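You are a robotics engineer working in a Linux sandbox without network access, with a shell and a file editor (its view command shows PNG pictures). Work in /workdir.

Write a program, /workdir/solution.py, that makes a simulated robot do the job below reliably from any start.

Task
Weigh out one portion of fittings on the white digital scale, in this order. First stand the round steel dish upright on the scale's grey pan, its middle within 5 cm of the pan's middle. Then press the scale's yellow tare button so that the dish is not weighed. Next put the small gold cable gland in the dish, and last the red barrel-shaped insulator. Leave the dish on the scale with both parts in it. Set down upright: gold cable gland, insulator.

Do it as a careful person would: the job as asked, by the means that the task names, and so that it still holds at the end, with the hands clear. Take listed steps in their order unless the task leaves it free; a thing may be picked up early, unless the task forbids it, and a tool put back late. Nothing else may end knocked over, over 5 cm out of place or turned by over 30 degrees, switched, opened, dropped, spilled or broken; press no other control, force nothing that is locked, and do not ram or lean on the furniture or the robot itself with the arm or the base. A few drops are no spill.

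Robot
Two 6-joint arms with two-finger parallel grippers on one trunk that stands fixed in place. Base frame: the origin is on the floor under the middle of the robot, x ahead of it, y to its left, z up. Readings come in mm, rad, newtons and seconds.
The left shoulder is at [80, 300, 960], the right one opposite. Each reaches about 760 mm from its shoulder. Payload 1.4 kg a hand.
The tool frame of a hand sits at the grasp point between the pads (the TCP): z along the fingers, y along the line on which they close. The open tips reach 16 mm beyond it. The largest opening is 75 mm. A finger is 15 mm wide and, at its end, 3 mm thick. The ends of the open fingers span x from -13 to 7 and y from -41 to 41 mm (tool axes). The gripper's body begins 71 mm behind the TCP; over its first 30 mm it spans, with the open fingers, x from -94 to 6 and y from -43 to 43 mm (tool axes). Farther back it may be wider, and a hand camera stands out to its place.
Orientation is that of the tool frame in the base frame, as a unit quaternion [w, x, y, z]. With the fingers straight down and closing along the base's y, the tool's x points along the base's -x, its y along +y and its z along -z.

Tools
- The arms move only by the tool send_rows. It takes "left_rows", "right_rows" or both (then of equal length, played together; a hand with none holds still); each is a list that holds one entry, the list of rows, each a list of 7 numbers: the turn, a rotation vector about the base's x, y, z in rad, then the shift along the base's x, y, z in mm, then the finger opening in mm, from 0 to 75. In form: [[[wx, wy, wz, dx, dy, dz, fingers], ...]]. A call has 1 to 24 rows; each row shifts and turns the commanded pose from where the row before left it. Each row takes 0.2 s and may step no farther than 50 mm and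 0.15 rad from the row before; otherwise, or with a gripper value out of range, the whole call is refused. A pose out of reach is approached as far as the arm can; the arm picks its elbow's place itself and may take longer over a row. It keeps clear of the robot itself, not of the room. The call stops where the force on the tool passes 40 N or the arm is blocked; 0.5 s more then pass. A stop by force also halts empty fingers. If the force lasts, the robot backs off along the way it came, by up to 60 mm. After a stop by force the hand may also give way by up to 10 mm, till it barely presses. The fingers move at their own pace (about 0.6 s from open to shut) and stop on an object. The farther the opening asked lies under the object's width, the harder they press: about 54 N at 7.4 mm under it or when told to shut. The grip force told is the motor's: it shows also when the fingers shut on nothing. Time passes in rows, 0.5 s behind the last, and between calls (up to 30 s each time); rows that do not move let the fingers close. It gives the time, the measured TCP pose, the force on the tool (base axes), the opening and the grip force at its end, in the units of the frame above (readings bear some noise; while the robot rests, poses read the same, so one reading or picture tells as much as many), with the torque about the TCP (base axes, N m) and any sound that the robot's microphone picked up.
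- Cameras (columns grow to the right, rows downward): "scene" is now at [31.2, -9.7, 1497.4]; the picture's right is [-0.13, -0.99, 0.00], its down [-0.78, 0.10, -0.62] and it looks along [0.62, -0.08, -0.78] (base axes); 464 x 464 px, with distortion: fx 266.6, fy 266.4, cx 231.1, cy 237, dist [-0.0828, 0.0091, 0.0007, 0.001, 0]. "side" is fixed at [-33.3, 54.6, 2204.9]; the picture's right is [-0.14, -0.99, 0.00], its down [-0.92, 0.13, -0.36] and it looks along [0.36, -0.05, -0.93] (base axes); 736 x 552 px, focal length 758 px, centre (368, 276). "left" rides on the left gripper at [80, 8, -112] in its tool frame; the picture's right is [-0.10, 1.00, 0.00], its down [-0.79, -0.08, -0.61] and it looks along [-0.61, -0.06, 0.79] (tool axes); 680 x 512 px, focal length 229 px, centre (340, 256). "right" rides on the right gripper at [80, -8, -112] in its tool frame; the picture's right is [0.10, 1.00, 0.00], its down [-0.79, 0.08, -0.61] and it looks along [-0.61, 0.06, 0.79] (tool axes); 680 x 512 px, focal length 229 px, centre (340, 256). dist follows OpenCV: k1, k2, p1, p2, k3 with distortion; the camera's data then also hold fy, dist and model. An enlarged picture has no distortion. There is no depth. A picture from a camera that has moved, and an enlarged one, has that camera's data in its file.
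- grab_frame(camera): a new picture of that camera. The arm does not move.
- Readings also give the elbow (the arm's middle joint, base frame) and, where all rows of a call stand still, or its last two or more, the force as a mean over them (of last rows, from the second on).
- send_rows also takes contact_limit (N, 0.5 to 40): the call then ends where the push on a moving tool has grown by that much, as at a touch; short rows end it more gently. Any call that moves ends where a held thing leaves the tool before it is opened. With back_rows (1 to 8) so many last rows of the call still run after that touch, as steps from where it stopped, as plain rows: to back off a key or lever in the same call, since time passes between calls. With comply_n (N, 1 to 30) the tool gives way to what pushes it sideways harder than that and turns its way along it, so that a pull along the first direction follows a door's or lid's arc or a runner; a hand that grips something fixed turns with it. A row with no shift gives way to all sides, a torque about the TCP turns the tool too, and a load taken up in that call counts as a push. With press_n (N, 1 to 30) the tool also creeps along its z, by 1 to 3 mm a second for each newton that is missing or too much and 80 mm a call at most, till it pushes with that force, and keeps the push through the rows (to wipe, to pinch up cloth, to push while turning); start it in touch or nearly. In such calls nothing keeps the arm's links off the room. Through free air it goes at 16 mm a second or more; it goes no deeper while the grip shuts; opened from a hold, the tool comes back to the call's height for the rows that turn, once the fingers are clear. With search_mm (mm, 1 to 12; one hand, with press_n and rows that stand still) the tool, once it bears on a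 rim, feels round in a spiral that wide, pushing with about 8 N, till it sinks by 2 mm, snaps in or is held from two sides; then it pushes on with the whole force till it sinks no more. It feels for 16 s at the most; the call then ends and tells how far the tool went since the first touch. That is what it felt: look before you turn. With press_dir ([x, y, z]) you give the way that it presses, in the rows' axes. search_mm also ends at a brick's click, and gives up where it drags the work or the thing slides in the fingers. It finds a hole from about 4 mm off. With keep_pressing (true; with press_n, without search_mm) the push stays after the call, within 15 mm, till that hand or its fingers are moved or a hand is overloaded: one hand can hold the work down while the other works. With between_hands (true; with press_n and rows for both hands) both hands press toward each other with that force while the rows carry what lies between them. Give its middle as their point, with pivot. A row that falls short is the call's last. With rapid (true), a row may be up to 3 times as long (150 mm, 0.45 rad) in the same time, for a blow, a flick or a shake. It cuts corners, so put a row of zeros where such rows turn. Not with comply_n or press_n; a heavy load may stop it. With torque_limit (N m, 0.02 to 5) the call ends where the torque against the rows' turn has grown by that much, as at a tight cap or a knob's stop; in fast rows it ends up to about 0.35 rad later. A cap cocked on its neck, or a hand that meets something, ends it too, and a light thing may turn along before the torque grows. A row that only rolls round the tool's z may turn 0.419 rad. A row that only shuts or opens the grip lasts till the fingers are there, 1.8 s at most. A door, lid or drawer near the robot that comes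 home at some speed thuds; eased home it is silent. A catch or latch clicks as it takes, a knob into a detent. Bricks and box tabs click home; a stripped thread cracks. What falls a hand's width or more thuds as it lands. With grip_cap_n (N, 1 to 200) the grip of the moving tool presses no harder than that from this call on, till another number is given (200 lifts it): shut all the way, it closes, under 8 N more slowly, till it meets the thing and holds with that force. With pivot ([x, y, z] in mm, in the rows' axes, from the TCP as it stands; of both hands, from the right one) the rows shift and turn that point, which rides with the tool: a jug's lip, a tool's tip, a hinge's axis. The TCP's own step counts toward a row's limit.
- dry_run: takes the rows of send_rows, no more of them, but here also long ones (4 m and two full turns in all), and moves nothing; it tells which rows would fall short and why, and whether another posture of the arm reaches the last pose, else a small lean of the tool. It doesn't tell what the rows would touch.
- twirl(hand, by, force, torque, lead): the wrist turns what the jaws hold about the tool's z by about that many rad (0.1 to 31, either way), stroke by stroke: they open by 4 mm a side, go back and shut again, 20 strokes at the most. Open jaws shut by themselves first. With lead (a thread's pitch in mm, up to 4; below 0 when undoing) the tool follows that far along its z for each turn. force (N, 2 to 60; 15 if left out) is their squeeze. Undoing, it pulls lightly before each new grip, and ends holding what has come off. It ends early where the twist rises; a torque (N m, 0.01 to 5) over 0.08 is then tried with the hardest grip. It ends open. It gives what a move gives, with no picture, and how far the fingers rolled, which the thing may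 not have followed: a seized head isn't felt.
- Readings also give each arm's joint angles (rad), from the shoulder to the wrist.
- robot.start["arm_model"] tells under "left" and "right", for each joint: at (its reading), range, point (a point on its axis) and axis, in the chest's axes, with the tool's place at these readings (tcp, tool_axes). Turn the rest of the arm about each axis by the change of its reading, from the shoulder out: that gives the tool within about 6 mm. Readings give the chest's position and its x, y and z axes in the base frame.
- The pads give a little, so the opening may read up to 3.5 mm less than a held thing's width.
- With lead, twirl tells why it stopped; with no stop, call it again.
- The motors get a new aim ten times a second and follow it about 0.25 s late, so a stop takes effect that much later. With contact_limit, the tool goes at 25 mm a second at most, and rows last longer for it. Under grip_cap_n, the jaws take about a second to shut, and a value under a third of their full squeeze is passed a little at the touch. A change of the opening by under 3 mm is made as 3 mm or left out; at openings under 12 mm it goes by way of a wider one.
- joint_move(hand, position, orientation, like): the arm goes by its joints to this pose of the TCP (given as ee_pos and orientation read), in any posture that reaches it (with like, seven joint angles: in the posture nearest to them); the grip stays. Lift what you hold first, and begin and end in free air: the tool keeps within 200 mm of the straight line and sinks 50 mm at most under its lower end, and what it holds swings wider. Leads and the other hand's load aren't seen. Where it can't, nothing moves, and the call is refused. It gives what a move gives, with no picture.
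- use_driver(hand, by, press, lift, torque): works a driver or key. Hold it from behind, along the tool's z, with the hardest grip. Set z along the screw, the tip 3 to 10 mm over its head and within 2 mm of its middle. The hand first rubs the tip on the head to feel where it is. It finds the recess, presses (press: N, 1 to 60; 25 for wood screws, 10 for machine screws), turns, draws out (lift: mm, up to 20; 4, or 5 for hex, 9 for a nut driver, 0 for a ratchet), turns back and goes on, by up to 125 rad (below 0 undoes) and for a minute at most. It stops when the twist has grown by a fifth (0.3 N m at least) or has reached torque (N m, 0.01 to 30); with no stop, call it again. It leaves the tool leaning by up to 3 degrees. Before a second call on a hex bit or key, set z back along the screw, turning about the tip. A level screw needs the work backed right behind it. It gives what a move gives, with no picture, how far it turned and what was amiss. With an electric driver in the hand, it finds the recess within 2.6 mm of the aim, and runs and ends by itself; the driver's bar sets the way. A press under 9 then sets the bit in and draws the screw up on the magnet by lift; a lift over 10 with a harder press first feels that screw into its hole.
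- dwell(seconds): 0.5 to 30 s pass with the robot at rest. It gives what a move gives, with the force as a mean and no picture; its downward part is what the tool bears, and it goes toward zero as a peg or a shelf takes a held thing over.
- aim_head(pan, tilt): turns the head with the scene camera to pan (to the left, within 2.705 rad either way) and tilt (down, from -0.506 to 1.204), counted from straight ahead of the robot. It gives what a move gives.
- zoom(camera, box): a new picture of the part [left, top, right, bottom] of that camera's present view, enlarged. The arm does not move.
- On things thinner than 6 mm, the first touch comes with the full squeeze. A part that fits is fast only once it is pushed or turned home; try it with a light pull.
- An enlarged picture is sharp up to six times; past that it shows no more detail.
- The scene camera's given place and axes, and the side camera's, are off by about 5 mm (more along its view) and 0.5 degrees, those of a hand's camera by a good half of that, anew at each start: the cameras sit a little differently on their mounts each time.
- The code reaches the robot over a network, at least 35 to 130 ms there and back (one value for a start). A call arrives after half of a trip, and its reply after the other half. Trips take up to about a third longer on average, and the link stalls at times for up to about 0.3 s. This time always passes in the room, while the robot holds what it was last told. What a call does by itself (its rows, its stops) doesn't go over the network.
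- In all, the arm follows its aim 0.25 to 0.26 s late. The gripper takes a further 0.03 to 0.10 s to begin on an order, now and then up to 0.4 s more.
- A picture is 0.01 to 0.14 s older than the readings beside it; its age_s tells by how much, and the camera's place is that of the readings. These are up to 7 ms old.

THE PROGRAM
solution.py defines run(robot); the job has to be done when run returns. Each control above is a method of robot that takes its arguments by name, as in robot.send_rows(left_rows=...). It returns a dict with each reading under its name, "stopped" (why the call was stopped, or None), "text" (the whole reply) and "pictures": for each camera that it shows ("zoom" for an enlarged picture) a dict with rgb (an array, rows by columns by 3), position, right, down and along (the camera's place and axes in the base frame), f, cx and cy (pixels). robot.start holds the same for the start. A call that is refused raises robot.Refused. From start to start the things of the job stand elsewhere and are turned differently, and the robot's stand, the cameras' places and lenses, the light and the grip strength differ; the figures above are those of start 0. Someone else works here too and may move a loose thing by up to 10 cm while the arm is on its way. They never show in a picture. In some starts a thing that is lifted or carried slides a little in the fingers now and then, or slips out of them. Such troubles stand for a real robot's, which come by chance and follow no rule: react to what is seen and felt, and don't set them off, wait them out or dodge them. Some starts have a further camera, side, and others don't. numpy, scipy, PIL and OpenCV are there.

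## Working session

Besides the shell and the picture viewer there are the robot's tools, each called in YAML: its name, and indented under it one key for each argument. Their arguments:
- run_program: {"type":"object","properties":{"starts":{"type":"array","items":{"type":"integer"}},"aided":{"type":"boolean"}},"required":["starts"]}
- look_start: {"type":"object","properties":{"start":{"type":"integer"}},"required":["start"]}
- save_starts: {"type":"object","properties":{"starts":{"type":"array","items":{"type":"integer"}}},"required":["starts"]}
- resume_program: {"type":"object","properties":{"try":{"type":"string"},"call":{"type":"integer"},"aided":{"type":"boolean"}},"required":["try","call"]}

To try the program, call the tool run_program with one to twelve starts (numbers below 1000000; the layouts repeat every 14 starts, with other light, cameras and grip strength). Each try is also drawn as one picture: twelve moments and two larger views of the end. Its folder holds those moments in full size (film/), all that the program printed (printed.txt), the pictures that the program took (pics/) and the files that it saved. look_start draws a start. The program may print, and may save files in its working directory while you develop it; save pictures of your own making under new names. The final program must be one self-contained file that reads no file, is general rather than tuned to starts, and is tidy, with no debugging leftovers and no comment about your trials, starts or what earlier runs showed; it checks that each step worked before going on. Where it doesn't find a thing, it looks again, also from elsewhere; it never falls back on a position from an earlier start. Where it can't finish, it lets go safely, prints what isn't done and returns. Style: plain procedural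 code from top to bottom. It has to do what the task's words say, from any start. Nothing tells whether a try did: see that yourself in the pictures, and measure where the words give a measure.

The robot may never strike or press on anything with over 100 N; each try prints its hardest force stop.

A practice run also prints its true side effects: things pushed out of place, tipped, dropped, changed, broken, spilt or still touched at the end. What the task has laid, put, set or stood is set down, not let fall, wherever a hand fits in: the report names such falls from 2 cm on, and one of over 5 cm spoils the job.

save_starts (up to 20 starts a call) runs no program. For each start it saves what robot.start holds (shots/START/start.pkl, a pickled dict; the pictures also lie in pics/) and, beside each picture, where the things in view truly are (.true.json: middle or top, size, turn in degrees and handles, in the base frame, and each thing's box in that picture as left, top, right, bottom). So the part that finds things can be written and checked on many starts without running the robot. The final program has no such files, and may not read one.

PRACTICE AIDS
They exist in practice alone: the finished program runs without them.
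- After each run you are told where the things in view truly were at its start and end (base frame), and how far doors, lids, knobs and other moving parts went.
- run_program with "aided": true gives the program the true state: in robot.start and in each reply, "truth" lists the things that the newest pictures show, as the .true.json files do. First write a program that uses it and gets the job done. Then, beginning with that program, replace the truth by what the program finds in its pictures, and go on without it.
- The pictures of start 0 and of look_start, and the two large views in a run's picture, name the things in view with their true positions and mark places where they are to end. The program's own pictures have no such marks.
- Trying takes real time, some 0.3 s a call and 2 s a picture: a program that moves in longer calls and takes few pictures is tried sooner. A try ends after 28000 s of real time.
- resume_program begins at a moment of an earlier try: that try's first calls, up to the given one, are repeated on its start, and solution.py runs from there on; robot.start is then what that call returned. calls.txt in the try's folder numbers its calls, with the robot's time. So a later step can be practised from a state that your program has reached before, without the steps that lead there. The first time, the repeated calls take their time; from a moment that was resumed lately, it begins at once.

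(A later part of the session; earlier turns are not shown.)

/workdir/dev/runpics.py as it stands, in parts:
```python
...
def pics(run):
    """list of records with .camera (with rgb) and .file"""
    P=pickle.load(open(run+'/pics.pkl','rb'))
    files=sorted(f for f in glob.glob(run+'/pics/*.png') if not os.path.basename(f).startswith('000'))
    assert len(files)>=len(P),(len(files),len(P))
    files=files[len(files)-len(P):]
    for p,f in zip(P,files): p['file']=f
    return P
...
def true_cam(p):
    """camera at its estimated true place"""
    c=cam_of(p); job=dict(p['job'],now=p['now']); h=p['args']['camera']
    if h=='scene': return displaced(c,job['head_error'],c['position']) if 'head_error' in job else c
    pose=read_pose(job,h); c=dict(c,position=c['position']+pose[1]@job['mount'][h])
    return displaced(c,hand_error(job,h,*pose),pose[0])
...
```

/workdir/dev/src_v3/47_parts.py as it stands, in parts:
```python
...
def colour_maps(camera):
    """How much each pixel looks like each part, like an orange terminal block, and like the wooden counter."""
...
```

run_program:
  starts: [35,36,37,38,39,40,41]

```text
start 35: the program ran to its end; ended at 223 s after 150 calls; force stops 0; side effects: none; picture: runs/017_start35/film.png
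truly, at the start (base frame, mm): steel parts dish middle [517.0, 246.0, 881.0], turned 173.0 degrees; counting scale pan top [693.0, -50.0, 957.0], turned -90.0 degrees; counting scale tare button middle [527.0, -75.0, 914.0], slid to -0.0 (shut 0.0, open 4.0); gold cable gland middle [378.0, -69.0, 877.0], turned 22.0 degrees; parts dish top [517.0, 246.0, 874.0], turned 173.0 degrees; busbar insulator middle [394.0, 131.0, 880.0], turned 44.0 degrees; terminal block middle [415.0, -320.0, 885.0], turned -90.0 degrees; terminal block middle [415.0, -270.0, 885.0], turned -90.0 degrees; terminal block middle [415.0, -420.0, 885.0], turned -90.0 degrees; article dial middle [523.0, -145.0, 892.0], turned to 0.0 degrees (shut 0.0, open 120.0); store counter second drawer middle [538.0, -275.0, 735.0], slid to 0.0 (shut 0.0, open 360.0); white-tab relay middle [473.0, -530.0, 888.0], turned -90.0 degrees; white-tab relay middle [473.0, -585.0, 888.0], turned -90.0 degrees; ticket printer print button middle [625.0, -450.0, 966.0], slid to -0.0 (shut 0.0, open 4.0); white-tab relay middle [473.0, -640.0, 888.0], turned -90.0 degrees; ticket printer middle [665.0, -450.0, 910.0], turned -90.0 degrees
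truly, at the end (base frame, mm): steel parts dish middle [668.0, -54.0, 978.0], turned 174.0 degrees; counting scale pan top [693.0, -50.0, 957.0], turned -90.0 degrees; counting scale tare button middle [527.0, -75.0, 914.0], slid to -0.0 (shut 0.0, open 4.0); gold cable gland middle [378.0, -69.0, 877.0], turned 23.0 degrees; parts dish top [668.0, -54.0, 971.0], turned 174.0 degrees; busbar insulator middle [394.0, 131.0, 880.0], turned 44.0 degrees; terminal block middle [415.0, -420.0, 885.0], turned -90.0 degrees; terminal block middle [415.0, -370.0, 885.0], turned -90.0 degrees; terminal block middle [415.0, -320.0, 885.0], turned -90.0 degrees; terminal block middle [415.0, -270.0, 885.0], turned -90.0 degrees; white-tab relay middle [473.0, -530.0, 888.0], turned -90.0 degrees; white-tab relay middle [473.0, -585.0, 888.0], turned -90.0 degrees; white-tab relay middle [473.0, -640.0, 888.0], turned -90.0 degrees; ticket printer print button middle [625.0, -450.0, 966.0], slid to -0.0 (shut 0.0, open 4.0); ticket printer middle [665.0, -450.0, 910.0], turned -90.0 degrees; article dial middle [523.0, -145.0, 892.0], turned to 0.0 degrees (shut 0.0, open 120.0)
truly, parts that move: counting scale tare button slides from 0 (shut) to 4 (open) mm: -0 at the start, -0 to 2.4 on the way, -0 at the end; article dial turns from 0 (shut) to 120 (open) degrees: 0 at the start, 0 to 0 on the way, 0 at the end; store counter second drawer slides from 0 (shut) to 360 (open) mm: 0 at the start, 0 to 0 on the way, 0 at the end; ticket printer print button slides from 0 (shut) to 4 (open) mm: -0 at the start, -0 to -0 on the way, -0 at the end; booking dial turns from 0 (shut) to 120 (open) degrees: -0 at the start, -0 to -0 on the way, -0 at the end; terminal drawer slides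 from 0 (shut) to 208 (open) mm: 0 at the start, 0 to 0 on the way, 0 at the end; sensor drawer slides from 0 (shut) to 208 (open) mm: 0 at the start, 0 to 0 on the way, 0 at the end; lug drawer slides from 0 (shut) to 208 (open) mm: 0 at the start, 0 to 0 on the way, 0 at the end
Trying again: the dish is not in the right hand.
Trying again: the right hand was stopped: stopped in row 5 (right hand): the held thing left the tool; the commanded pose is now the measured one.
Giving up: the gland is nowhere to be seen.
Not done: stand the gland in the dish; stand the insulator in the dish.

start 36: the program ran to its end; ended at 220 s after 143 calls; force stops 0; side effects: none; picture: runs/017_start36/film.png
truly, at the start (base frame, mm): steel parts dish middle [580.0, 124.0, 881.0], turned -156.0 degrees; counting scale pan top [635.0, -147.0, 957.0], turned -90.0 degrees; counting scale tare button middle [469.0, -172.0, 914.0], slid to -0.0 (shut 0.0, open 4.0); gold cable gland middle [410.0, -94.0, 877.0], turned 75.0 degrees; parts dish top [580.0, 124.0, 874.0], turned -156.0 degrees; busbar insulator middle [373.0, -164.0, 880.0], turned -11.0 degrees; terminal block middle [415.0, -420.0, 885.0], turned -90.0 degrees; article dial middle [465.0, -242.0, 892.0], turned to 0.0 degrees (shut 0.0, open 120.0); terminal block middle [415.0, -470.0, 885.0], turned -90.0 degrees; terminal block middle [415.0, -520.0, 885.0], turned -90.0 degrees; terminal block middle [415.0, -570.0, 885.0], turned -90.0 degrees; store counter first drawer middle [538.0, 525.0, 735.0], slid to 0.0 (shut 0.0, open 360.0); store counter second drawer middle [538.0, -425.0, 735.0], slid to 0.0 (shut 0.0, open 360.0); booking dial middle [735.0, 330.0, 898.0], turned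 to 0.0 degrees (shut 0.0, open 120.0); counting scale middle [625.0, -147.0, 908.0], turned -90.0 degrees; job tray middle [535.0, 700.0, 890.0], turned -90.0 degrees
truly, at the end (base frame, mm): steel parts dish middle [636.0, -143.0, 978.0], turned -167.0 degrees; counting scale pan top [635.0, -147.0, 957.0], turned -90.0 degrees; counting scale tare button middle [469.0, -172.0, 914.0], slid to -0.0 (shut 0.0, open 4.0); gold cable gland middle [650.0, -111.0, 988.0], turned 78.0 degrees; parts dish top [636.0, -143.0, 971.0], turned -167.0 degrees; busbar insulator middle [626.0, -156.0, 991.0], turned 15.0 degrees; terminal block middle [415.0, -420.0, 885.0], turned -90.0 degrees; terminal block middle [415.0, -470.0, 885.0], turned -90.0 degrees; terminal block middle [415.0, -520.0, 885.0], turned -90.0 degrees; terminal block middle [415.0, -570.0, 885.0], turned -90.0 degrees; article dial middle [465.0, -242.0, 892.0], turned to 0.0 degrees (shut 0.0, open 120.0); white-tab relay middle [415.0, -627.0, 888.0], turned -90.0 degrees; white-tab relay middle [415.0, -682.0, 888.0], turned -90.0 degrees; white-tab relay middle [415.0, -737.0, 888.0], turned -90.0 degrees; ticket printer print button middle [625.0, -600.0, 966.0], slid to -0.0 (shut 0.0, open 4.0); store counter second drawer middle [538.0, -425.0, 735.0], slid to 0.0 (shut 0.0, open 360.0)
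truly, parts that move: counting scale tare button slides from 0 (shut) to 4 (open) mm: -0 at the start, -0 to 1.8 on the way, -0 at the end; article dial turns from 0 (shut) to 120 (open) degrees: 0 at the start, 0 to 0 on the way, 0 at the end; store counter first drawer slides from 0 (shut) to 360 (open) mm: 0 at the start, 0 to 0 on the way, 0 at the end; store counter second drawer slides from 0 (shut) to 360 (open) mm: 0 at the start, 0 to 0 on the way, 0 at the end; booking dial turns from 0 (shut) to 120 (open) degrees: 0 at the start, 0 to 0 on the way, 0 at the end; ticket printer print button slides from 0 (shut) to 4 (open) mm: -0 at the start, -0 to -0 on the way, -0 at the end
The job is done.

start 37: the program ran to its end; ended at 208 s after 142 calls; force stops 0; side effects: none; picture: runs/017_start37/film.png
truly, at the start (base frame, mm): steel parts dish middle [466.0, 78.0, 881.0], turned 142.0 degrees; counting scale pan top [645.0, -250.0, 957.0], turned -90.0 degrees; counting scale tare button middle [479.0, -275.0, 914.0], slid to -0.0 (shut 0.0, open 4.0); gold cable gland middle [420.0, -216.0, 877.0], turned -6.0 degrees; parts dish top [466.0, 78.0, 874.0], turned 142.0 degrees; busbar insulator middle [427.0, -68.0, 880.0], turned -180.0 degrees; article dial middle [475.0, -345.0, 892.0], turned to 0.0 degrees (shut 0.0, open 120.0); terminal block middle [465.0, -470.0, 885.0], turned -90.0 degrees; terminal block middle [465.0, -520.0, 885.0], turned -90.0 degrees; store counter first drawer middle [588.0, 475.0, 735.0], slid to 0.0 (shut 0.0, open 360.0); terminal block middle [465.0, -570.0, 885.0], turned -90.0 degrees; counting scale middle [635.0, -250.0, 908.0], turned -90.0 degrees; terminal block middle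 [465.0, -620.0, 885.0], turned -90.0 degrees; store counter second drawer middle [588.0, -475.0, 735.0], slid to 0.0 (shut 0.0, open 360.0); booking dial middle [785.0, 280.0, 898.0], turned to -0.0 degrees (shut 0.0, open 120.0); job tray middle [585.0, 650.0, 890.0], turned -90.0 degrees
truly, at the end (base frame, mm): steel parts dish middle [648.0, -247.0, 978.0], turned 112.0 degrees; counting scale pan top [645.0, -250.0, 957.0], turned -90.0 degrees; counting scale tare button middle [479.0, -275.0, 914.0], slid to -0.0 (shut 0.0, open 4.0); gold cable gland middle [670.0, -220.0, 988.0], turned -24.0 degrees; parts dish top [648.0, -247.0, 971.0], turned 112.0 degrees; busbar insulator middle [627.0, -256.0, 991.0], turned 156.0 degrees; article dial middle [475.0, -345.0, 892.0], turned to 0.0 degrees (shut 0.0, open 120.0); terminal block middle [465.0, -470.0, 885.0], turned -90.0 degrees; terminal block middle [465.0, -520.0, 885.0], turned -90.0 degrees; terminal block middle [465.0, -570.0, 885.0], turned -90.0 degrees; terminal block middle [465.0, -620.0, 885.0], turned -90.0 degrees; white-tab relay middle [425.0, -730.0, 888.0], turned -90.0 degrees; counting scale middle [635.0, -250.0, 908.0], turned -90.0 degrees; job tray middle [585.0, 650.0, 890.0], turned -90.0 degrees; white-tab relay middle [425.0, -785.0, 888.0], turned -90.0 degrees; store counter first drawer middle [588.0, 475.0, 735.0], slid to 0.0 (shut 0.0, open 360.0)
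truly, parts that move: counting scale tare button slides from 0 (shut) to 4 (open) mm: -0 at the start, -0 to 2.2 on the way, -0 at the end; article dial turns from 0 (shut) to 120 (open) degrees: 0 at the start, 0 to 0 on the way, 0 at the end; store counter first drawer slides from 0 (shut) to 360 (open) mm: 0 at the start, 0 to 0 on the way, 0 at the end; store counter second drawer slides from 0 (shut) to 360 (open) mm: 0 at the start, 0 to 0 on the way, 0 at the end; booking dial turns from 0 (shut) to 120 (open) degrees: -0 at the start, -0 to -0 on the way, -0 at the end; ticket printer print button slides from 0 (shut) to 4 (open) mm: -0 at the start, -0 to -0 on the way, -0 at the end
The job is done.

start 38: the program ran to its end; ended at 220 s after 146 calls; force stops 0; side effects: none; picture: runs/017_start38/film.png
truly, at the start (base frame, mm): steel parts dish middle [546.0, 155.0, 881.0], turned -90.0 degrees; counting scale pan top [635.0, -191.0, 957.0], turned -90.0 degrees; counting scale tare button middle [469.0, -216.0, 914.0], slid to -0.0 (shut 0.0, open 4.0); gold cable gland middle [377.0, -244.0, 877.0], turned -159.0 degrees; parts dish top [546.0, 155.0, 874.0], turned -90.0 degrees; busbar insulator middle [389.0, -19.0, 880.0], turned 56.0 degrees; terminal block middle [415.0, -370.0, 885.0], turned -90.0 degrees; article dial middle [465.0, -286.0, 892.0], turned to 0.0 degrees (shut 0.0, open 120.0); terminal block middle [415.0, -420.0, 885.0], turned -90.0 degrees; terminal block middle [415.0, -470.0, 885.0], turned -90.0 degrees; terminal block middle [415.0, -520.0, 885.0], turned -90.0 degrees; store counter second drawer middle [538.0, -375.0, 735.0], slid to 0.0 (shut 0.0, open 360.0); counting scale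 middle [625.0, -191.0, 908.0], turned -90.0 degrees; store counter first drawer middle [538.0, 575.0, 735.0], slid to 0.0 (shut 0.0, open 360.0); booking dial middle [735.0, 380.0, 898.0], turned to 0.0 degrees (shut 0.0, open 120.0); white-tab relay middle [415.0, -671.0, 888.0], turned -90.0 degrees
truly, at the end (base frame, mm): steel parts dish middle [639.0, -188.0, 978.0], turned -121.0 degrees; counting scale pan top [635.0, -191.0, 957.0], turned -90.0 degrees; counting scale tare button middle [469.0, -216.0, 914.0], slid to -0.0 (shut 0.0, open 4.0); gold cable gland middle [669.0, -208.0, 988.0], turned 152.0 degrees; parts dish top [639.0, -188.0, 971.0], turned -121.0 degrees; busbar insulator middle [625.0, -188.0, 991.0], turned 24.0 degrees; terminal block middle [415.0, -420.0, 885.0], turned -90.0 degrees; terminal block middle [415.0, -370.0, 885.0], turned -90.0 degrees; terminal block middle [415.0, -470.0, 885.0], turned -90.0 degrees; terminal block middle [415.0, -520.0, 885.0], turned -90.0 degrees; article dial middle [465.0, -286.0, 892.0], turned to 0.0 degrees (shut 0.0, open 120.0); white-tab relay middle [415.0, -671.0, 888.0], turned -90.0 degrees; ticket printer print button middle [625.0, -550.0, 966.0], slid to -0.0 (shut 0.0, open 4.0); white-tab relay middle [415.0, -726.0, 888.0], turned -90.0 degrees; store counter second drawer middle [538.0, -375.0, 735.0], slid to 0.0 (shut 0.0, open 360.0); ticket printer middle [665.0, -550.0, 910.0], turned -90.0 degrees
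truly, parts that move: counting scale tare button slides from 0 (shut) to 4 (open) mm: -0 at the start, -0 to 2.9 on the way, -0 at the end; article dial turns from 0 (shut) to 120 (open) degrees: 0 at the start, 0 to 0 on the way, 0 at the end; store counter second drawer slides from 0 (shut) to 360 (open) mm: 0 at the start, 0 to 0 on the way, 0 at the end; store counter first drawer slides from 0 (shut) to 360 (open) mm: 0 at the start, 0 to 0 on the way, 0 at the end; booking dial turns from 0 (shut) to 120 (open) degrees: 0 at the start, 0 to 0 on the way, 0 at the end; ticket printer print button slides from 0 (shut) to 4 (open) mm: -0 at the start, -0 to -0 on the way, -0 at the end; ticket roll cover turns from 0 (shut) to 95 (open) degrees: -0 at the start, -0 to -0 on the way, -0 at the end
Giving up: no hand can bring the gland to its place.
Not done: stand the gland in the dish.

start 39: the program ran to its end; ended at 283 s after 176 calls; force stops 0; side effects: none; picture: runs/017_start39/film.png
truly, at the start (base frame, mm): steel parts dish middle [578.0, 55.0, 881.0], turned -167.0 degrees; counting scale pan top [634.0, -200.0, 957.0], turned -90.0 degrees; counting scale tare button middle [468.0, -225.0, 914.0], slid to -0.0 (shut 0.0, open 4.0); gold cable gland middle [405.0, -252.0, 877.0], turned -12.0 degrees; parts dish top [578.0, 55.0, 874.0], turned -167.0 degrees; busbar insulator middle [424.0, -119.0, 880.0], turned 24.0 degrees; article dial middle [464.0, -295.0, 892.0], turned to 0.0 degrees (shut 0.0, open 120.0); terminal block middle [465.0, -420.0, 885.0], turned -90.0 degrees; terminal block middle [465.0, -470.0, 885.0], turned -90.0 degrees; terminal block middle [465.0, -520.0, 885.0], turned -90.0 degrees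; terminal block middle [465.0, -570.0, 885.0], turned -90.0 degrees; store counter first drawer middle [588.0, 525.0, 735.0], slid to 0.0 (shut 0.0, open 360.0); counting scale middle [624.0, -200.0, 908.0], turned -90.0 degrees; store counter second drawer middle [588.0, -425.0, 735.0], slid to 0.0 (shut 0.0, open 360.0); booking dial middle [785.0, 330.0, 898.0], turned to 0.0 degrees (shut 0.0, open 120.0); white-tab relay middle [414.0, -680.0, 888.0], turned -90.0 degrees
truly, at the end (base frame, mm): steel parts dish middle [635.0, -198.0, 978.0], turned 171.0 degrees; counting scale pan top [634.0, -200.0, 957.0], turned -90.0 degrees; counting scale tare button middle [468.0, -225.0, 914.0], slid to -0.0 (shut 0.0, open 4.0); gold cable gland middle [670.0, -207.0, 988.0], turned -54.0 degrees; parts dish top [635.0, -198.0, 971.0], turned 171.0 degrees; busbar insulator middle [615.0, -197.0, 991.0], turned 11.0 degrees; terminal block middle [465.0, -420.0, 885.0], turned -90.0 degrees; terminal block middle [465.0, -470.0, 885.0], turned -90.0 degrees; article dial middle [464.0, -295.0, 892.0], turned to 0.0 degrees (shut 0.0, open 120.0); terminal block middle [465.0, -520.0, 885.0], turned -90.0 degrees; terminal block middle [465.0, -570.0, 885.0], turned -90.0 degrees; white-tab relay middle [414.0, -680.0, 888.0], turned -90.0 degrees; white-tab relay middle [414.0, -735.0, 888.0], turned -90.0 degrees; counting scale middle [624.0, -200.0, 908.0], turned -90.0 degrees; white-tab relay middle [414.0, -790.0, 888.0], turned -90.0 degrees; ticket printer print button middle [675.0, -600.0, 966.0], slid to -0.0 (shut 0.0, open 4.0)
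truly, parts that move: counting scale tare button slides from 0 (shut) to 4 (open) mm: -0 at the start, -0 to 2.6 on the way, -0 at the end; article dial turns from 0 (shut) to 120 (open) degrees: 0 at the start, 0 to 0 on the way, 0 at the end; store counter first drawer slides from 0 (shut) to 360 (open) mm: 0 at the start, 0 to 0 on the way, 0 at the end; store counter second drawer slides from 0 (shut) to 360 (open) mm: 0 at the start, 0 to 0 on the way, 0 at the end; booking dial turns from 0 (shut) to 120 (open) degrees: 0 at the start, 0 to 0 on the way, 0 at the end; ticket printer print button slides from 0 (shut) to 4 (open) mm: -0 at the start, -0 to -0 on the way, -0 at the end
Trying again: the right hand is held up.
Trying again: the right hand is held up.
Trying again: the right hand is held up.
The job is done.

start 40: the program ran to its end; ended at 264 s after 170 calls; force stops 0; side effects: none; picture: runs/017_start40/film.png
truly, at the start (base frame, mm): steel parts dish middle [674.0, 194.0, 881.0], turned -101.0 degrees; counting scale pan top [685.0, -63.0, 957.0], turned -90.0 degrees; counting scale tare button middle [519.0, -88.0, 914.0], slid to -0.0 (shut 0.0, open 4.0); gold cable gland middle [416.0, -170.0, 877.0], turned 71.0 degrees; parts dish top [674.0, 194.0, 874.0], turned -101.0 degrees; busbar insulator middle [452.0, 30.0, 880.0], turned 149.0 degrees; terminal block middle [465.0, -320.0, 885.0], turned -90.0 degrees; terminal block middle [465.0, -370.0, 885.0], turned -90.0 degrees; terminal block middle [465.0, -420.0, 885.0], turned -90.0 degrees; terminal block middle [465.0, -470.0, 885.0], turned -90.0 degrees; article dial middle [515.0, -158.0, 892.0], turned to 0.0 degrees (shut 0.0, open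 120.0); store counter second drawer middle [588.0, -325.0, 735.0], slid to 0.0 (shut 0.0, open 360.0); white-tab relay middle [465.0, -543.0, 888.0], turned -90.0 degrees; white-tab relay middle [465.0, -598.0, 888.0], turned -90.0 degrees; ticket printer print button middle [675.0, -500.0, 966.0], slid to -0.0 (shut 0.0, open 4.0); white-tab relay middle [465.0, -653.0, 888.0], turned -90.0 degrees
truly, at the end (base frame, mm): steel parts dish middle [656.0, -68.0, 978.0], turned -132.0 degrees; counting scale pan top [685.0, -63.0, 957.0], turned -90.0 degrees; counting scale tare button middle [519.0, -88.0, 914.0], slid to -0.0 (shut 0.0, open 4.0); gold cable gland middle [670.0, -94.0, 988.0], turned 81.0 degrees; parts dish top [656.0, -68.0, 971.0], turned -132.0 degrees; busbar insulator middle [637.0, -60.0, 991.0], turned 128.0 degrees; terminal block middle [465.0, -420.0, 885.0], turned -90.0 degrees; terminal block middle [465.0, -370.0, 885.0], turned -90.0 degrees; terminal block middle [465.0, -470.0, 885.0], turned -90.0 degrees; terminal block middle [465.0, -320.0, 885.0], turned -90.0 degrees; white-tab relay middle [465.0, -543.0, 888.0], turned -90.0 degrees; white-tab relay middle [465.0, -598.0, 888.0], turned -90.0 degrees; white-tab relay middle [465.0, -653.0, 888.0], turned -90.0 degrees; article dial middle [515.0, -158.0, 892.0], turned to 0.0 degrees (shut 0.0, open 120.0); ticket printer print button middle [675.0, -500.0, 966.0], slid to -0.0 (shut 0.0, open 4.0); ticket printer middle [715.0, -500.0, 910.0], turned -90.0 degrees
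truly, parts that move: counting scale tare button slides from 0 (shut) to 4 (open) mm: -0 at the start, -0 to 3.6 on the way, -0 at the end; article dial turns from 0 (shut) to 120 (open) degrees: 0 at the start, 0 to 0 on the way, 0 at the end; store counter second drawer slides from 0 (shut) to 360 (open) mm: 0 at the start, 0 to 0 on the way, 0 at the end; ticket printer print button slides from 0 (shut) to 4 (open) mm: -0 at the start, -0 to -0 on the way, -0 at the end; booking dial turns from 0 (shut) to 120 (open) degrees: 0 at the start, 0 to 0 on the way, 0 at the end
Trying again: the right hand was stopped: stopped in row 12 (right hand): the held thing left the tool; the commanded pose is now the measured one.
The job is done.

start 41: the program ran to its end; ended at 268 s after 167 calls; force stops 0; side effects: none; picture: runs/017_start41/film.png
truly, at the start (base frame, mm): steel parts dish middle [519.0, 211.0, 881.0], turned -97.0 degrees; counting scale pan top [718.0, -100.0, 957.0], turned -90.0 degrees; counting scale tare button middle [552.0, -125.0, 914.0], slid to -0.0 (shut 0.0, open 4.0); gold cable gland middle [458.0, -44.0, 877.0], turned 63.0 degrees; parts dish top [519.0, 211.0, 874.0], turned -97.0 degrees; busbar insulator middle [506.0, 18.0, 880.0], turned -173.0 degrees; terminal block middle [465.0, -320.0, 885.0], turned -90.0 degrees; terminal block middle [465.0, -420.0, 885.0], turned -90.0 degrees; terminal block middle [465.0, -470.0, 885.0], turned -90.0 degrees; article dial middle [548.0, -195.0, 892.0], turned to 0.0 degrees (shut 0.0, open 120.0); store counter second drawer middle [588.0, -325.0, 735.0], slid to 0.0 (shut 0.0, open 360.0); white-tab relay middle [498.0, -580.0, 888.0], turned -90.0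 degrees; ticket printer print button middle [675.0, -500.0, 966.0], slid to -0.0 (shut 0.0, open 4.0); ticket printer middle [715.0, -500.0, 910.0], turned -90.0 degrees; counting scale middle [708.0, -100.0, 908.0], turned -90.0 degrees; store counter first drawer middle [588.0, 625.0, 735.0], slid to 0.0 (shut 0.0, open 360.0)
truly, at the end (base frame, mm): steel parts dish middle [692.0, -107.0, 978.0], turned -127.0 degrees; counting scale pan top [718.0, -100.0, 957.0], turned -90.0 degrees; counting scale tare button middle [552.0, -125.0, 914.0], slid to -0.0 (shut 0.0, open 4.0); gold cable gland middle [691.0, -78.0, 988.0], turned 62.0 degrees; parts dish top [692.0, -107.0, 971.0], turned -127.0 degrees; busbar insulator middle [674.0, -126.0, 991.0], turned 172.0 degrees; terminal block middle [465.0, -420.0, 885.0], turned -90.0 degrees; terminal block middle [465.0, -370.0, 885.0], turned -90.0 degrees; terminal block middle [465.0, -470.0, 885.0], turned -90.0 degrees; terminal block middle [465.0, -320.0, 885.0], turned -90.0 degrees; white-tab relay middle [498.0, -580.0, 888.0], turned -90.0 degrees; white-tab relay middle [498.0, -635.0, 888.0], turned -90.0 degrees; article dial middle [548.0, -195.0, 892.0], turned to 0.0 degrees (shut 0.0, open 120.0); white-tab relay middle [498.0, -690.0, 888.0], turned -90.0 degrees; ticket printer print button middle [675.0, -500.0, 966.0], slid to -0.0 (shut 0.0, open 4.0)
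truly, parts that move: counting scale tare button slides from 0 (shut) to 4 (open) mm: -0 at the start, -0 to 3 on the way, -0 at the end; article dial turns from 0 (shut) to 120 (open) degrees: 0 at the start, 0 to 0 on the way, 0 at the end; store counter second drawer slides from 0 (shut) to 360 (open) mm: 0 at the start, 0 to 0 on the way, 0 at the end; ticket printer print button slides from 0 (shut) to 4 (open) mm: -0 at the start, -0 to -0 on the way, -0 at the end; store counter first drawer slides from 0 (shut) to 360 (open) mm: 0 at the start, 0 to 0 on the way, 0 at the end; booking dial turns from 0 (shut) to 120 (open) degrees: 0 at the start, 0 to 0 on the way, 0 at the end
Trying again: the right hand was stopped: stopped in row 9 (right hand): the held thing left the tool; the commanded pose is now the measured one.
The job is done.
```

```bash
cd /workdir && grep -v "^ *> \|learn_from\|< views" runs/017_start35/log.txt | cut -c1-220 | head -150
```

```text
    #1 t4.8 l 21 true [ 293.5  413.6 1070. ] lag [-0.6  0.5  0. ] [-0.   0.4  0. ] F [2.2, 0.0, 3.7] gap 75.0 0.2   
    #2 t10.1 r 23 true [ 293.6 -412.6 1070.5] lag [-0.5  0.5  0.5] [0.1 0.3 0.3] F [1.9, 0.4, 2.4] gap 75.0 0.1   
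    #4 pic {'camera': 'scene'}
    #5 pic {'camera': 'scene', 'box': [142, 164, 321, 343]}
    #6 pic {'camera': 'scene', 'box': [189, 173, 311, 295]}
  < scale [530.2 -51.5 860. ] [ 0.1 -0.3 -0. ] [-0. -0. -1.]
    #7 pic {'camera': 'scene', 'box': [142, 164, 321, 343]}
    #8 pic {'camera': 'scene', 'box': [283, 164, 462, 343]}
    #9 pic {'camera': 'scene', 'box': [1, 164, 180, 343]}
  < counter_front 460.00
    #10 pic {'camera': 'scene', 'box': [142, 164, 321, 343]}
    #11 pic {'camera': 'scene', 'box': [283, 164, 462, 343]}
    #12 pic {'camera': 'scene', 'box': [1, 164, 180, 343]}
    < find (0.75, ([515.4 250.6 860. ], [0. 0. 1.]))
    < find (0.39, ([ 738.4 -511.   860. ], [0. 0. 1.]))
    < find (0.74, ([518.6 246.  860. ], [0. 0. 1.]))
    #13 pic {'camera': 'scene', 'box': [107, 204, 185, 281]}
    < find (0.79, ([517.  246.2 860. ], [0. 0. 1.]))
    < find (0.00, None)
    < find (0.22, ([ 742.8 -548.1  872. ], [-0.9  0.5  0. ]))
    < find (0.00, None)
    #14 pic {'camera': 'scene', 'box': [346, 158, 423, 235]}
    < find (0.00, None)
    < find (0.00, None)
    < find (0.00, None)
    < find (0.00, None)
  < things dish: [517.  246.2 881. ] [0. 0. 1.]
    #15 pic {'camera': 'scene', 'box': [142, 164, 321, 343]}
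    #16 pic {'camera': 'scene', 'box': [283, 164, 462, 343]}
    #17 pic {'camera': 'scene', 'box': [1, 164, 180, 343]}
  #18 pic {'camera': 'scene', 'box': [109, 203, 186, 281]}
  < find (0.79, ([517.  245.8 860. ], [0. 0. 1.]))
  #19 pic {'camera': 'scene', 'box': [142, 164, 321, 343]}
  #20 pic {'camera': 'scene', 'box': [283, 164, 462, 343]}
  #21 pic {'camera': 'scene', 'box': [1, 164, 180, 343]}
  < find (0.00, None)
  < find (0.21, ([ 715.7 -529.6  872. ], [ 0.8 -0.6  0. ]))
  < find (0.00, None)
  #22 pic {'camera': 'scene', 'box': [346, 158, 423, 235]}
  < find (0.00, None)
  < find (0.00, None)
  < find (0.00, None)
  < find (0.00, None)
< things dish: [517.  245.8 881. ] [0. 0. 1.]
< steps_left (dish, tare, gland, insulator)
  < plan_dish {cost: 8.52, name: dish, hand: right, opening: 30.00, offset: [-69.3   0.   37.3], rotation: R(hd 76 tilt 56), way: [-0.3  0.   0.9], foot: [657.3 -65.1 957. ], put_rotation: R(hd 39 tilt 56), into_dish: Fa
      #23 t22.2 r 24 true [ 414.2 -107.4 1024.5] lag [-2.9 -2.7 -0.5] [-0.   0.2 -0.2] F [-1.4, 0.0, -1.8] gap 75.0 0.0   
      #25 pic {'camera': 'right'}
      #26 t26.4 r 12 true [ 426.9  -30.4 1014.5] lag [-0.5 -1.   4.5] [ 0.2 -0.1  0.3] F [0.2, -0.5, 1.5] gap 75.0 0.0   
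      #28 pic {'camera': 'right'}
      #29 t32.6 r 22 true [ 485.8 -135.   994.9] lag [-0.9  2.3 -0.1] [ 0.   0.3 -0.1] F [0.6, 1.2, -0.1] gap 75.0 0.0   
      #31 pic {'camera': 'right'}
      < mount_error [-1.3  3.9  2.6]
    #32 t39.5 r 24 true [ 431.6  190.5 1057.9] lag [-16.1 -55.4 100.6] [ 0.3  0.3 -2.5] F [-6.6, -8.0, -4.1] gap 30.3 0.1   
    #33 t41.7 r 8 true [448.4 242.7 962.3] lag [ 0.7 -3.1  5. ] [-0.   0.1 -0.4] F [-6.0, -8.5, -1.8] gap 30.3 0.1   
      #35 pic {'camera': 'right'}
      < fit_rim (0.77, [511.2 247.4 864.4])
    < sighted [511.2 247.4 864.4]
    #36 t44.9 r 6 true [432.4 245.6 920. ] lag [ 0.8 -1.7 -9.9] [-0.8  0.5  0.1] F [6.7, 6.9, 0.6] gap 30.3 0.0   
    #37 t46.0 r 2 true [430.6 247.3 924.5] lag [ -0.2  -1.8 -15.3] [-1.2  0.7  0.3] F [2.2, 2.8, -0.4] gap 30.3 0.0   
    #38 t46.8 r 1 true [431.9 247.8 930.7] lag [ -0.   -1.4 -14.5] [-1.3  0.5  0.2] F [0.9, 1.5, -2.9] gap 30.3 0.2   
      #40 pic {'camera': 'right'}
      < fit_rim (0.75, [510.2 244.  866.4])
    < sighted [510.2 244.  866.4]
    #41 t49.5 r 3 true [438.1 249.8 926.3] lag [-3.5  2.6  9. ] [ 0.4 -0.6  0.1] F [-4.3, -4.0, 1.2] gap 30.3 0.0   
    #42 t50.7 r 3 true [442.2 244.7 901. ] lag [-2.7  1.5  7.2] [ 0.5 -0.4 -0.3] F [-3.6, -3.0, 2.4] gap 30.3 0.1   
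    #43 t51.5 r 1 true [441.3 245.1 900. ] lag [-2.8  1.   4.5] [ 0.3 -0.2 -0.4] F [-9.0, -10.8, -0.8] gap 30.3 0.1   
    #44 t52.4 r 1 true [443.1 245.8 904.5] lag [-1.1  1.1  6.3] [ 0.6 -0.2 -0.5] F [-1.5, 0.2, -0.7] gap 30.3 0.0   
    #45 t53.2 r 1 true [442.6 245.7 902.6] lag [0.  1.  6.1] [ 0.7 -0.2 -0.4] F [-5.8, -7.3, -0.1] gap 30.3 0.1   
    #46 t54.8 r 4 true [443.1 245.8 903.1] lag [0.5 1.1 6.6] [ 0.6 -0.5 -0.2] F [-2.5, -2.2, 0.0] gap 5.1 49.8  {'grip_cap_n': 200.0} 
    #47 t57.8 r 12 true [444.  250.9 954.3] lag [ -6.9  -5.  -33.3] [-3.5  3.9  0. ] F [4.8, 7.0, -0.6] gap 10.2 0.6   
  !  take Trouble('the dish is not in the right hand')
!  stand_dish Trouble('the dish is not in the right hand')
  #48 t59.6 r 24 true [ 419.   218.5 1050.5] lag [117.7 634.9 -18. ] [-15.5 -25.6 115.1] F [-0.3, -0.2, 0.2] gap 0.0 36.0 stopped in row 5 (right hand): the held thing left the tool; the commanded pose is now the measure
!  park Trouble('the right hand was stopped: stopped in row 5 (right hand): the held thing left the tool; the commanded pose is now the measured one')
  #49 t65.0 r 24 true [ 505.2 -100.2 1057.4] lag [207.2 316.5 -11.6] [-10.9  -9.9  72.1] F [4.7, 1.9, 2.8] gap 0.0 36.3   
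  #50 t70.4 r 24 true [ 320.4 -404.9 1071.8] lag [26.1  8.6  1.9] [-1.4 -0.9  6.1] F [2.7, 0.0, 2.4] gap 0.0 35.9   
  #51 t72.4 r 7 true [ 296.9 -414.5 1072.4] lag [ 2.7 -1.4  2.5] [-0.5 -0.7  0.6] F [1.5, 0.2, 1.4] gap 0.0 35.8   
  #52 pic {'camera': 'scene', 'box': [109, 203, 186, 281]}
  < find (0.80, ([487.2 222.  860. ], [0. 0. 1.]))
  #53 pic {'camera': 'scene', 'box': [115, 211, 193, 289]}
  < find (0.80, ([487.6 222.4 860. ], [0. 0. 1.]))
  #54 pic {'camera': 'scene', 'box': [142, 164, 321, 343]}
  #55 pic {'camera': 'scene', 'box': [283, 164, 462, 343]}
  #56 pic {'camera': 'scene', 'box': [1, 164, 180, 343]}
  < find (0.00, None)
  < find (0.21, ([ 742.7 -548.1  872. ], [-0.9  0.5  0. ]))
  < find (0.00, None)
  #57 pic {'camera': 'scene', 'box': [346, 158, 423, 235]}
  < find (0.00, None)
  < find (0.00, None)
  < find (0.00, None)
  < find (0.00, None)
< things dish: [487.6 222.4 881. ] [0. 0. 1.]
< steps_left (dish, tare, gland, insulator)
  < plan_dish {cost: 7.48, name: dish, hand: right, opening: 30.00, offset: [-68.7   9.   37.3], rotation: R(hd 67 tilt 54), way: [-0.3  0.   0.9], foot: [657.3 -65.1 957. ], put_rotation: R(hd 37 tilt 54), into_dish: Fa
    #58 t79.1 r 24 true [ 453.3 -237.7 1060.5] lag [  39.1 -470.1  102.5] [  5.9  12.9 -62.1] F [-3.1, -1.9, -3.1] gap 29.9 0.0   
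    #59 t84.5 r 24 true [ 400.4  175.2 1056. ] lag [-18.5 -56.3  98.6] [ 0.1  0.4 -2.5] F [-6.3, -9.0, -4.8] gap 29.9 0.1   
    #60 t87.0 r 9 true [418.7 226.3 958.6] lag [-0.2 -5.1  1.2] [-0.4  0.5 -0.6] F [-3.3, -4.1, -0.3] gap 29.9 0.0   
      #62 pic {'camera': 'right'}
      < fit_rim (0.74, [486.6 225.2 862. ])
    < sighted [486.6 225.2 862. ]
    #63 t90.3 r 6 true [410.3 234.8 936.6] lag [ 2.6 -0.9  9.2] [ 0.4 -0.4  0.1] F [-0.4, -3.1, 0.8] gap 29.9 0.0   
    #64 t91.2 r 1 true [406.8 234.8 925.5] lag [ 1.6 -1.6  7.2] [ 0.5 -0.6 -0.2] F [-4.9, -9.4, -0.5] gap 29.9 0.1   
      #66 pic {'camera': 'right'}
      < fit_rim (0.73, [481.2 218.  865. ])
    < sighted [481.2 218.  865. ]
    #67 t93.9 r 3 true [411.4 234.2 905.2] lag [-2.2  2.2 10.7] [ 0.5 -0.5 -0.3] F [1.2, 4.3, 2.1] gap 29.9 0.0   
    #68 t94.7 r 1 true [415.8 230.3 900.7] lag [-1.6  1.8 10.7] [ 0.8 -0.4 -0.3] F [-0.3, 0.8, 1.5] gap 29.9 0.0   
    #69 t96.3 r 4 true [415.9 228.7 898.4] lag [-1.4  0.2  8.3] [ 0.2 -0.1 -0.6] F [-3.7, -4.5, -0.2] gap 5.3 50.0  {'grip_cap_n': 200.0} 
    #70 t99.4 r 12 true [415.4 229.6 933.1] lag [ -9.7 -11.2 -50. ] [-5.1  5.4 -0.2] F [-0.5, -0.1, -6.7] gap 5.4 49.9   
      #71 t105.0 r 24 true [ 568.7   14.9 1034.7] lag [-35.7  40.1 -39.7] [-2.3  6.5  4.6] F [0.1, -0.3, -3.9] gap 5.4 50.9   
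      #72 t106.6 r 5 true [ 592.8  -26.3 1035.9] lag [-11.2  -1.3 -38.4] [-2.   6.4  0.2] F [-2.7, -1.9, -6.0] gap 5.4 50.0   
    #73 t108.0 r 4 true [ 600.9  -22.2 1026.2] lag [-12.9  -2.2 -25.6] [-1.4  5.4  0.2] F [-2.8, -0.6, -2.1] gap 4.9 49.9   
    #74 t109.2 r 3 true [ 602.5  -22.4 1005. ] lag [-12.7  -1.6 -24.9] [-1.3  5.3  0.2] F [0.0, -0.9, -1.6] gap 4.9 50.0   
    #75 t110.0 r 1 true [602.5 -22.1 996.6] lag [-12.6  -0.7 -26.6] [-1.2  5.2  0.2] F [6.4, 3.9, 1.0] gap 4.9 49.9   
    #76 t112.7 r 10 true [601.2 -21.2 993.8] lag [ 7.8  4.5 21.8] [ 1.4 -4.1  0.5] F [6.6, 3.8, 5.0] gap 4.9 49.7   
    #77 t113.9 r 3 true [602.  -20.8 994.8] lag [0.7 0.3 1.1] [ 0.2 -0.4  0.1] F [7.8, 4.2, 4.4] gap 4.9 50.4   
    #78 t116.4 r 4 true [601.6 -19.8 994.8] lag [0.3 1.4 1. ] [ 0.2 -0.2  0.2] F [0.4, -0.6, -0.3] gap 18.9 0.0   
    #79 t118.5 r 7 true [ 594.2  -17.2 1015.7] lag [  1.4  -1.5 -11.6] [-0.2  0.5  0.3] F [-0.8, -1.5, -2.7] gap 18.9 0.0   
  #80 t123.9 r 24 true [ 447.5 -334.4 1062.8] lag [152.3  80.7  -6.8] [-7.7 -2.  30.8] F [5.5, -0.9, 3.5] gap 18.9 0.3   
  #81 t127.7 r 16 true [ 296.6 -415.  1070.7] lag [ 2.4 -1.9  0.7] [-0.5 -0.4  0.2] F [0.4, 0.4, -0.8] gap 18.9 0.1   
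  #82 pic {'camera': 'scene', 'box': [215, 146, 292, 223]}
  < find (0.67, ([666.4 -57.2 957. ], [0. 0. 1.]))
  #83 pic {'camera': 'scene', 'box': [142, 164, 321, 343]}
  #84 pic {'camera': 'scene', 'box': [283, 164, 462, 343]}
  #85 pic {'camera': 'scene', 'box': [1, 164, 180, 343]}
  < find (0.00, None)
  < find (0.21, ([ 712.6 -530.5  872. ], [ 0.9 -0.5  0. ]))
  < find (0.00, None)
  #86 pic {'camera': 'scene', 'box': [346, 158, 423, 235]}
  < find (0.00, None)
  < find (0.00, None)
  < find (0.00, None)
  < find (0.00, None)
< things dish: [666.4 -57.2 978. ] [0. 0. 1.]
< steps_left (tare, gland, insulator)
  < plan_press {cost: 0.99, hand: right, rotation: R(hd -1 tilt 58), position: [503.3 -76.3 919.1]}
  #87 t134.1 r 24 true [ 480.4 -133.6 1052.8] lag [ -4.4 -57.9  88.6] [-1.1  2.2 -2.9] F [-3.6, -3.3, -3.2] gap 0.0 38.4   
  #88 t136.7 r 10 true [486.7 -75.2 969.9] lag [1.4 0.8 5.8] [ 0.4 -0.4 -0. ] F [0.4, -0.2, 2.8] gap 0.0 38.4   
  #90 pic {'camera': 'right'}
  #91 t139.8 r 6 true [484.3 -77.7 919.3] lag [ 0.4 -0.9  6.1] [ 0.4 -0.2 -0.1] F [-0.1, 1.5, 1.9] gap 0.0 38.3   
  #93 pic {'camera': 'right'}
  #94 t142.1 r 2 true [491.7 -76.5 912.7] lag [-4.1 -1.2 -0.3] [ 0.   0.2 -0.1] F [-4.9, -2.5, 0.4] gap 0.0 38.4   
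  #95 t142.9 r 1 true [498.  -75.4 920.5] lag [-2.4 -0.5  1.2] [ 0.1 -0.4 -0.4] F [-4.8, -2.1, -1.0] gap 0.0 38.4   
  #96 t143.7 r 1 true [497.8 -76.2 919.5] lag [-0.8 -0.6  1.6] [ 0.4 -0.4 -0.3] F [-1.9, -0.7, 0.2] gap 0.0 38.3   
  #97 t144.5 r 1 true [497.1 -76.1 918.9] lag [ 0.  -0.4  1.4] [ 0.6 -0.2 -0.2] F [-1.3, -0.8, -0.1] gap 0.0 38.8   
  #98 t145.4 r 1 true [502.8 -77.4 919.8] lag [-12.8  -0.  -11. ] [-1.5  2.7  1.1] F [-3.0, 1.2, 0.3] gap 0.0 38.5   ['heard: click']
  #99 t146.8 r 4 true [499.9 -77.8 916.2] lag [-5.3 -1.5 -3. ] [-0.8  0.9  0.3] F [-5.2, -2.9, -0.2] gap 0.0 38.5   
  #100 t148.1 r 3 true [487.1 -78.  912.7] lag [ 1.8 -1.9 -6.6] [-0.8  0.9  0.1] F [3.1, 2.4, -0.7] gap 0.0 38.3   
```

```bash
cd /workdir && cat dev/runpics.py dev/testpart.py dev/mont.py dev/final_view.py dev/base.py
```

```text
import pickle,sys,glob,cv2,os,json
exec(''.join(open(f).read() for f in sorted(glob.glob('/workdir/src/*.py'))))
np.set_printoptions(precision=1,suppress=True,linewidth=200)
def pics(run):
    """list of records with .camera (with rgb) and .file"""
    P=pickle.load(open(run+'/pics.pkl','rb'))
    files=sorted(f for f in glob.glob(run+'/pics/*.png') if not os.path.basename(f).startswith('000'))
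    assert len(files)>=len(P),(len(files),len(P))
    files=files[len(files)-len(P):]
    for p,f in zip(P,files): p['file']=f
    return P
def cam_of(p):
    p['job'].setdefault('laid',{})
    (k,d),=p['reply']['pictures'].items()
    return camera_of({'pictures':{k:dict(d,rgb=cv2.imread(p['file'])[:,:,::-1])}})
KEY = {'dish': 'steel parts dish', 'gland': 'gold cable gland', 'insulator': 'busbar insulator'}
def true_cam(p):
    """camera at its estimated true place"""
    c=cam_of(p); job=dict(p['job'],now=p['now']); h=p['args']['camera']
    if h=='scene': return displaced(c,job['head_error'],c['position']) if 'head_error' in job else c
    pose=read_pose(job,h); c=dict(c,position=c['position']+pose[1]@job['mount'][h])
    return displaced(c,hand_error(job,h,*pose),pose[0])
def true_centre(p,name):
    T=p['truth']; S=np.array(T['counting scale pan']['top'])-PAN
    return on_scale(p['job']['scale'],np.array(T[KEY[name]]['centre'])-S)
def circle(c,r,z,n=90): return c+r*level(np.linspace(0,2*np.pi,n))+z*UP
def draw(im,cam,pts,k=1,col=(0,255,0),off=(0,0)):
    for u,v in (project(cam,pts)-off)*k: cv2.circle(im,(int(u),int(v)),1,col,-1)
if __name__=='__main__':
    for p in pics(sys.argv[1]):
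        if len(sys.argv)<3 or sys.argv[2] in ' '.join(p['stack']): print(p['n'],os.path.basename(p['file']),p['stack'][-2:],p['args'].get('box',''))
exec(open('/workdir/dev/runpics.py').read().split("if __name__")[0])
import time
mode=sys.argv[1]; ims=[]
def tile(c,job,name,place,text):
    pic,corner=outline(c,name,place,-4.); ev=part_evidence(job,c,name)
    im=c['rgb'][...,::-1].copy(); e=np.repeat(((ev+1)*127).astype(np.uint8)[...,None],3,-1)
    cs,_=cv2.findContours((pic>0.5).astype(np.uint8),cv2.RETR_LIST,cv2.CHAIN_APPROX_NONE,offset=tuple(int(v) for v in corner)); cv2.drawContours(e,cs,-1,(0,200,0),1)
    m=middle(name,place); h=int(36/pixel_size(c,m)); u,v=project(c,m).astype(int)
    cut=lambda a: cv2.resize(np.pad(a,((h,h),(h,h),(0,0)))[max(v,0):v+2*h,max(u,0):u+2*h],(120,120),interpolation=cv2.INTER_AREA)
    o=np.vstack([cut(im),cut(e)]); cv2.putText(o,text,(2,11),0,0.38,(255,0,0),1); ims.append(o)
for run in sorted(sum([glob.glob(g) for g in sys.argv[2:]],[])):
    out=[]; seen=set()
    for p in pics(run):
        if 'scale' not in p['job']: continue
        head=p['args']['camera']=='scene'; st=' '.join(p['stack'])
        if head!=(mode!='hand') or (head and 'box' not in p['args']): continue
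        if not head and p['args']['camera'] not in p['job']['mount']: continue
        c=true_cam(p); job=dict(p['job']); job['things']={'dish':(true_centre(p,'dish')-21*UP,UP)} if KEY['dish'] in p['truth'] else {}
        job.setdefault('front',job['scale'][0][0]-195)
        for name in PARTS:
            if KEY[name] not in p['truth']: continue
            m=true_centre(p,name); T=p['truth'][KEY[name]]
            if m[2]<850 or not in_view(c,m): continue
            if head:
                big=p['args']['box'][2]-p['args']['box'][0]>140
                key=(name,tuple((m//6).astype(int)))
                if big!=(mode=='tile') or key in seen or not in_view(c,m+25*level(np.arange(4)*np.pi/2)).all(): continue
                seen.add(key); t=time.time(); fit,place=find_part(job,c,name)
                if place is None: out.append(name[0]+' NONE'); continue
                out.append('%s%d %.2f %s %s%s'%(name[0],p['n'],fit,(middle(name,place)-m)[:2],'U' if place[1][2]>0.9 else 'D' if place[1][2]<-0.9 else 'L%.0f'%np.degrees(np.arctan2(place[1][1],place[1][0])),'' if T['tilt']<5 else ' (tilt %d yaw %d)'%(T['tilt'],T['yaw'])))
                tile(c,job,name,place,run[-2:]+' '+name[0]+str(p['n'])+' %.2f '%fit+out[-1].split(']')[1][:6])
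            elif 'sighted:'+p['args']['camera']+':'+name in st:
                axis=p['job']['things'][name][1] if isinstance(p['job']['things'][name],tuple) else UP
                place=(m-PARTS[name]['height']/2*axis,axis); fit,foot=follow_part(job,c,name,place)
                out.append('%s%d %.2f %s'%(name[0],p['n'],fit,foot-place[0])); tile(c,job,name,(foot,axis),run[-2:]+' '+out[-1][:9])
    print(run[-8:],' | '.join(out))
while len(ims)%14: ims.append(ims[0]*0)
cv2.imwrite('/tmp/m.png',np.vstack([np.hstack(ims[i:i+14]) for i in range(0,min(len(ims),70),14)]))
import sys, cv2, numpy as np
out=sys.argv[1]; cols=int(sys.argv[2]); w=int(sys.argv[3]); fs=sys.argv[4:]
ims=[]
for f in fs:
    im=cv2.imread(f)
    if im is None: continue
    h=int(im.shape[0]*w/im.shape[1]); im=cv2.resize(im,(w,h),interpolation=cv2.INTER_AREA if w<im.shape[1] else cv2.INTER_CUBIC)
    cv2.putText(im,f[-34:],(3,12),0,0.4,(0,255,255),1); ims.append(im)
H=max(i.shape[0] for i in ims)
ims=[np.pad(i,((0,H-i.shape[0]),(0,0),(0,0))) for i in ims]
while len(ims)%cols: ims.append(ims[0]*0)
cv2.imwrite(out,np.vstack([np.hstack(ims[i:i+cols]) for i in range(0,len(ims),cols)]))
exec(open('/workdir/dev/runpics.py').read().split("if __name__")[0])
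ims=[]
for run in sorted(sum([glob.glob(g) for g in sys.argv[1:]],[])):
    P=[p for p in pics(run) if 'box' in p['args'] and p['args']['box'][2]-p['args']['box'][0]<100]
    p=P[-1]; c=true_cam(p); job=p['job']; d=job['things']['dish'][0]
    h=int(62/pixel_size(c,d)); u,v=project(c,d+35*UP).astype(int)
    im=c['rgb'][...,::-1].copy(); e=np.repeat(((part_evidence(job,c,'gland')+1)*127).astype(np.uint8)[...,None],3,-1); t=''
    for name in PARTS:
        fit,place=find_part(job,c,name); t+='%.2f %s '%(fit,'-' if place is None else 'U' if place[1][2]>0.9 else 'D' if place[1][2]<-0.9 else 'L')
        if place is None: continue
        pic,corner=outline(c,name,place,-4.); cs,_=cv2.findContours((pic>0.5).astype(np.uint8),cv2.RETR_LIST,cv2.CHAIN_APPROX_NONE,offset=tuple(int(v) for v in corner)); cv2.drawContours(e,cs,-1,(0,200,0),1)
    cut=lambda a: cv2.resize(np.pad(a,((h,h),(h,h),(0,0)))[v:v+2*h,u:u+2*h],(180,180),interpolation=cv2.INTER_AREA)
    o=np.vstack([cut(im),cut(e)]); cv2.putText(o,run.split('start')[1]+' '+t,(2,12),0,0.45,(0,255,255),1); ims.append(o)
n=min(8,len(ims))
while len(ims)%n: ims.append(ims[0]*0)
cv2.imwrite('/tmp/m.png',np.vstack([np.hstack(ims[i:i+n]) for i in range(0,len(ims),n)]))
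import numpy as np, cv2, pickle, json
from scipy.spatial.transform import Rotation as Rot
np.set_printoptions(precision=2,suppress=True,linewidth=160)
def orient(heading,tilt,roll=0.0):
    return (Rot.from_euler('ZYZ',[heading,180-tilt,roll],degrees=True)).as_matrix()
def pose_of(r,h):
    w,x,y,z=r[h+'_orientation']
    return np.array(r[h+'_ee_pos'],float), Rot.from_quat([x,y,z,w]).as_matrix()
def rows_between(p0,R0,p1,R1,grip,step=30,turn=0.12):
    w=Rot.from_matrix(R1@R0.T).as_rotvec(); d=np.array(p1)-p0
    n=int(max(1,np.ceil(np.linalg.norm(d)/step),np.ceil(np.linalg.norm(w)/turn)))
    return [[*map(float,w/n),*map(float,d/n),float(grip)]]*n
```

```bash
cd /workdir && export OMP_NUM_THREADS=1 OPENBLAS_NUM_THREADS=1 && cat > dev/woodview.py <<'E'
exec(open('/workdir/dev/runpics.py').read().split("if __name__")[0])
rows=[]
for run in sys.argv[1:]:
    P=[p for p in pics(run) if any('counter_front' in s for s in p['stack'])]
    a=[];b=[]
    for p in (P[2],P[0],P[1]):
        c=true_cam(p); m=colour_maps(c)
        a.append(cv2.resize(c['rgb'][...,::-1],(400,400),interpolation=cv2.INTER_AREA)); b.append(cv2.resize(np.dstack([m['gland'],m['wood']*0.6,m['orange']]).astype(np.float32)*255,(400,400),interpolation=cv2.INTER_AREA).astype(np.uint8))
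    rows+= [np.hstack(a),np.hstack(b)]
cv2.imwrite('/tmp/m.png',np.vstack(rows))
E
python3 dev/woodview.py runs/017_start35; grep -h "< counter_front" runs/01[347]*/log.txt | tr -s ' \n' ' '
```

```text
 < counter_front 310.00 < counter_front 375.00 < counter_front 315.00 < counter_front 365.00 < counter_front 325.00 < counter_front 320.00 < counter_front 275.00 < counter_front 320.00 < counter_front 320.00 < counter_front 325.00 < counter_front 315.00 < counter_front 460.00 < counter_front 325.00 < counter_front 375.00 < counter_front 325.00 < counter_front 370.00 < counter_front 365.00 < counter_front 370.00 
```

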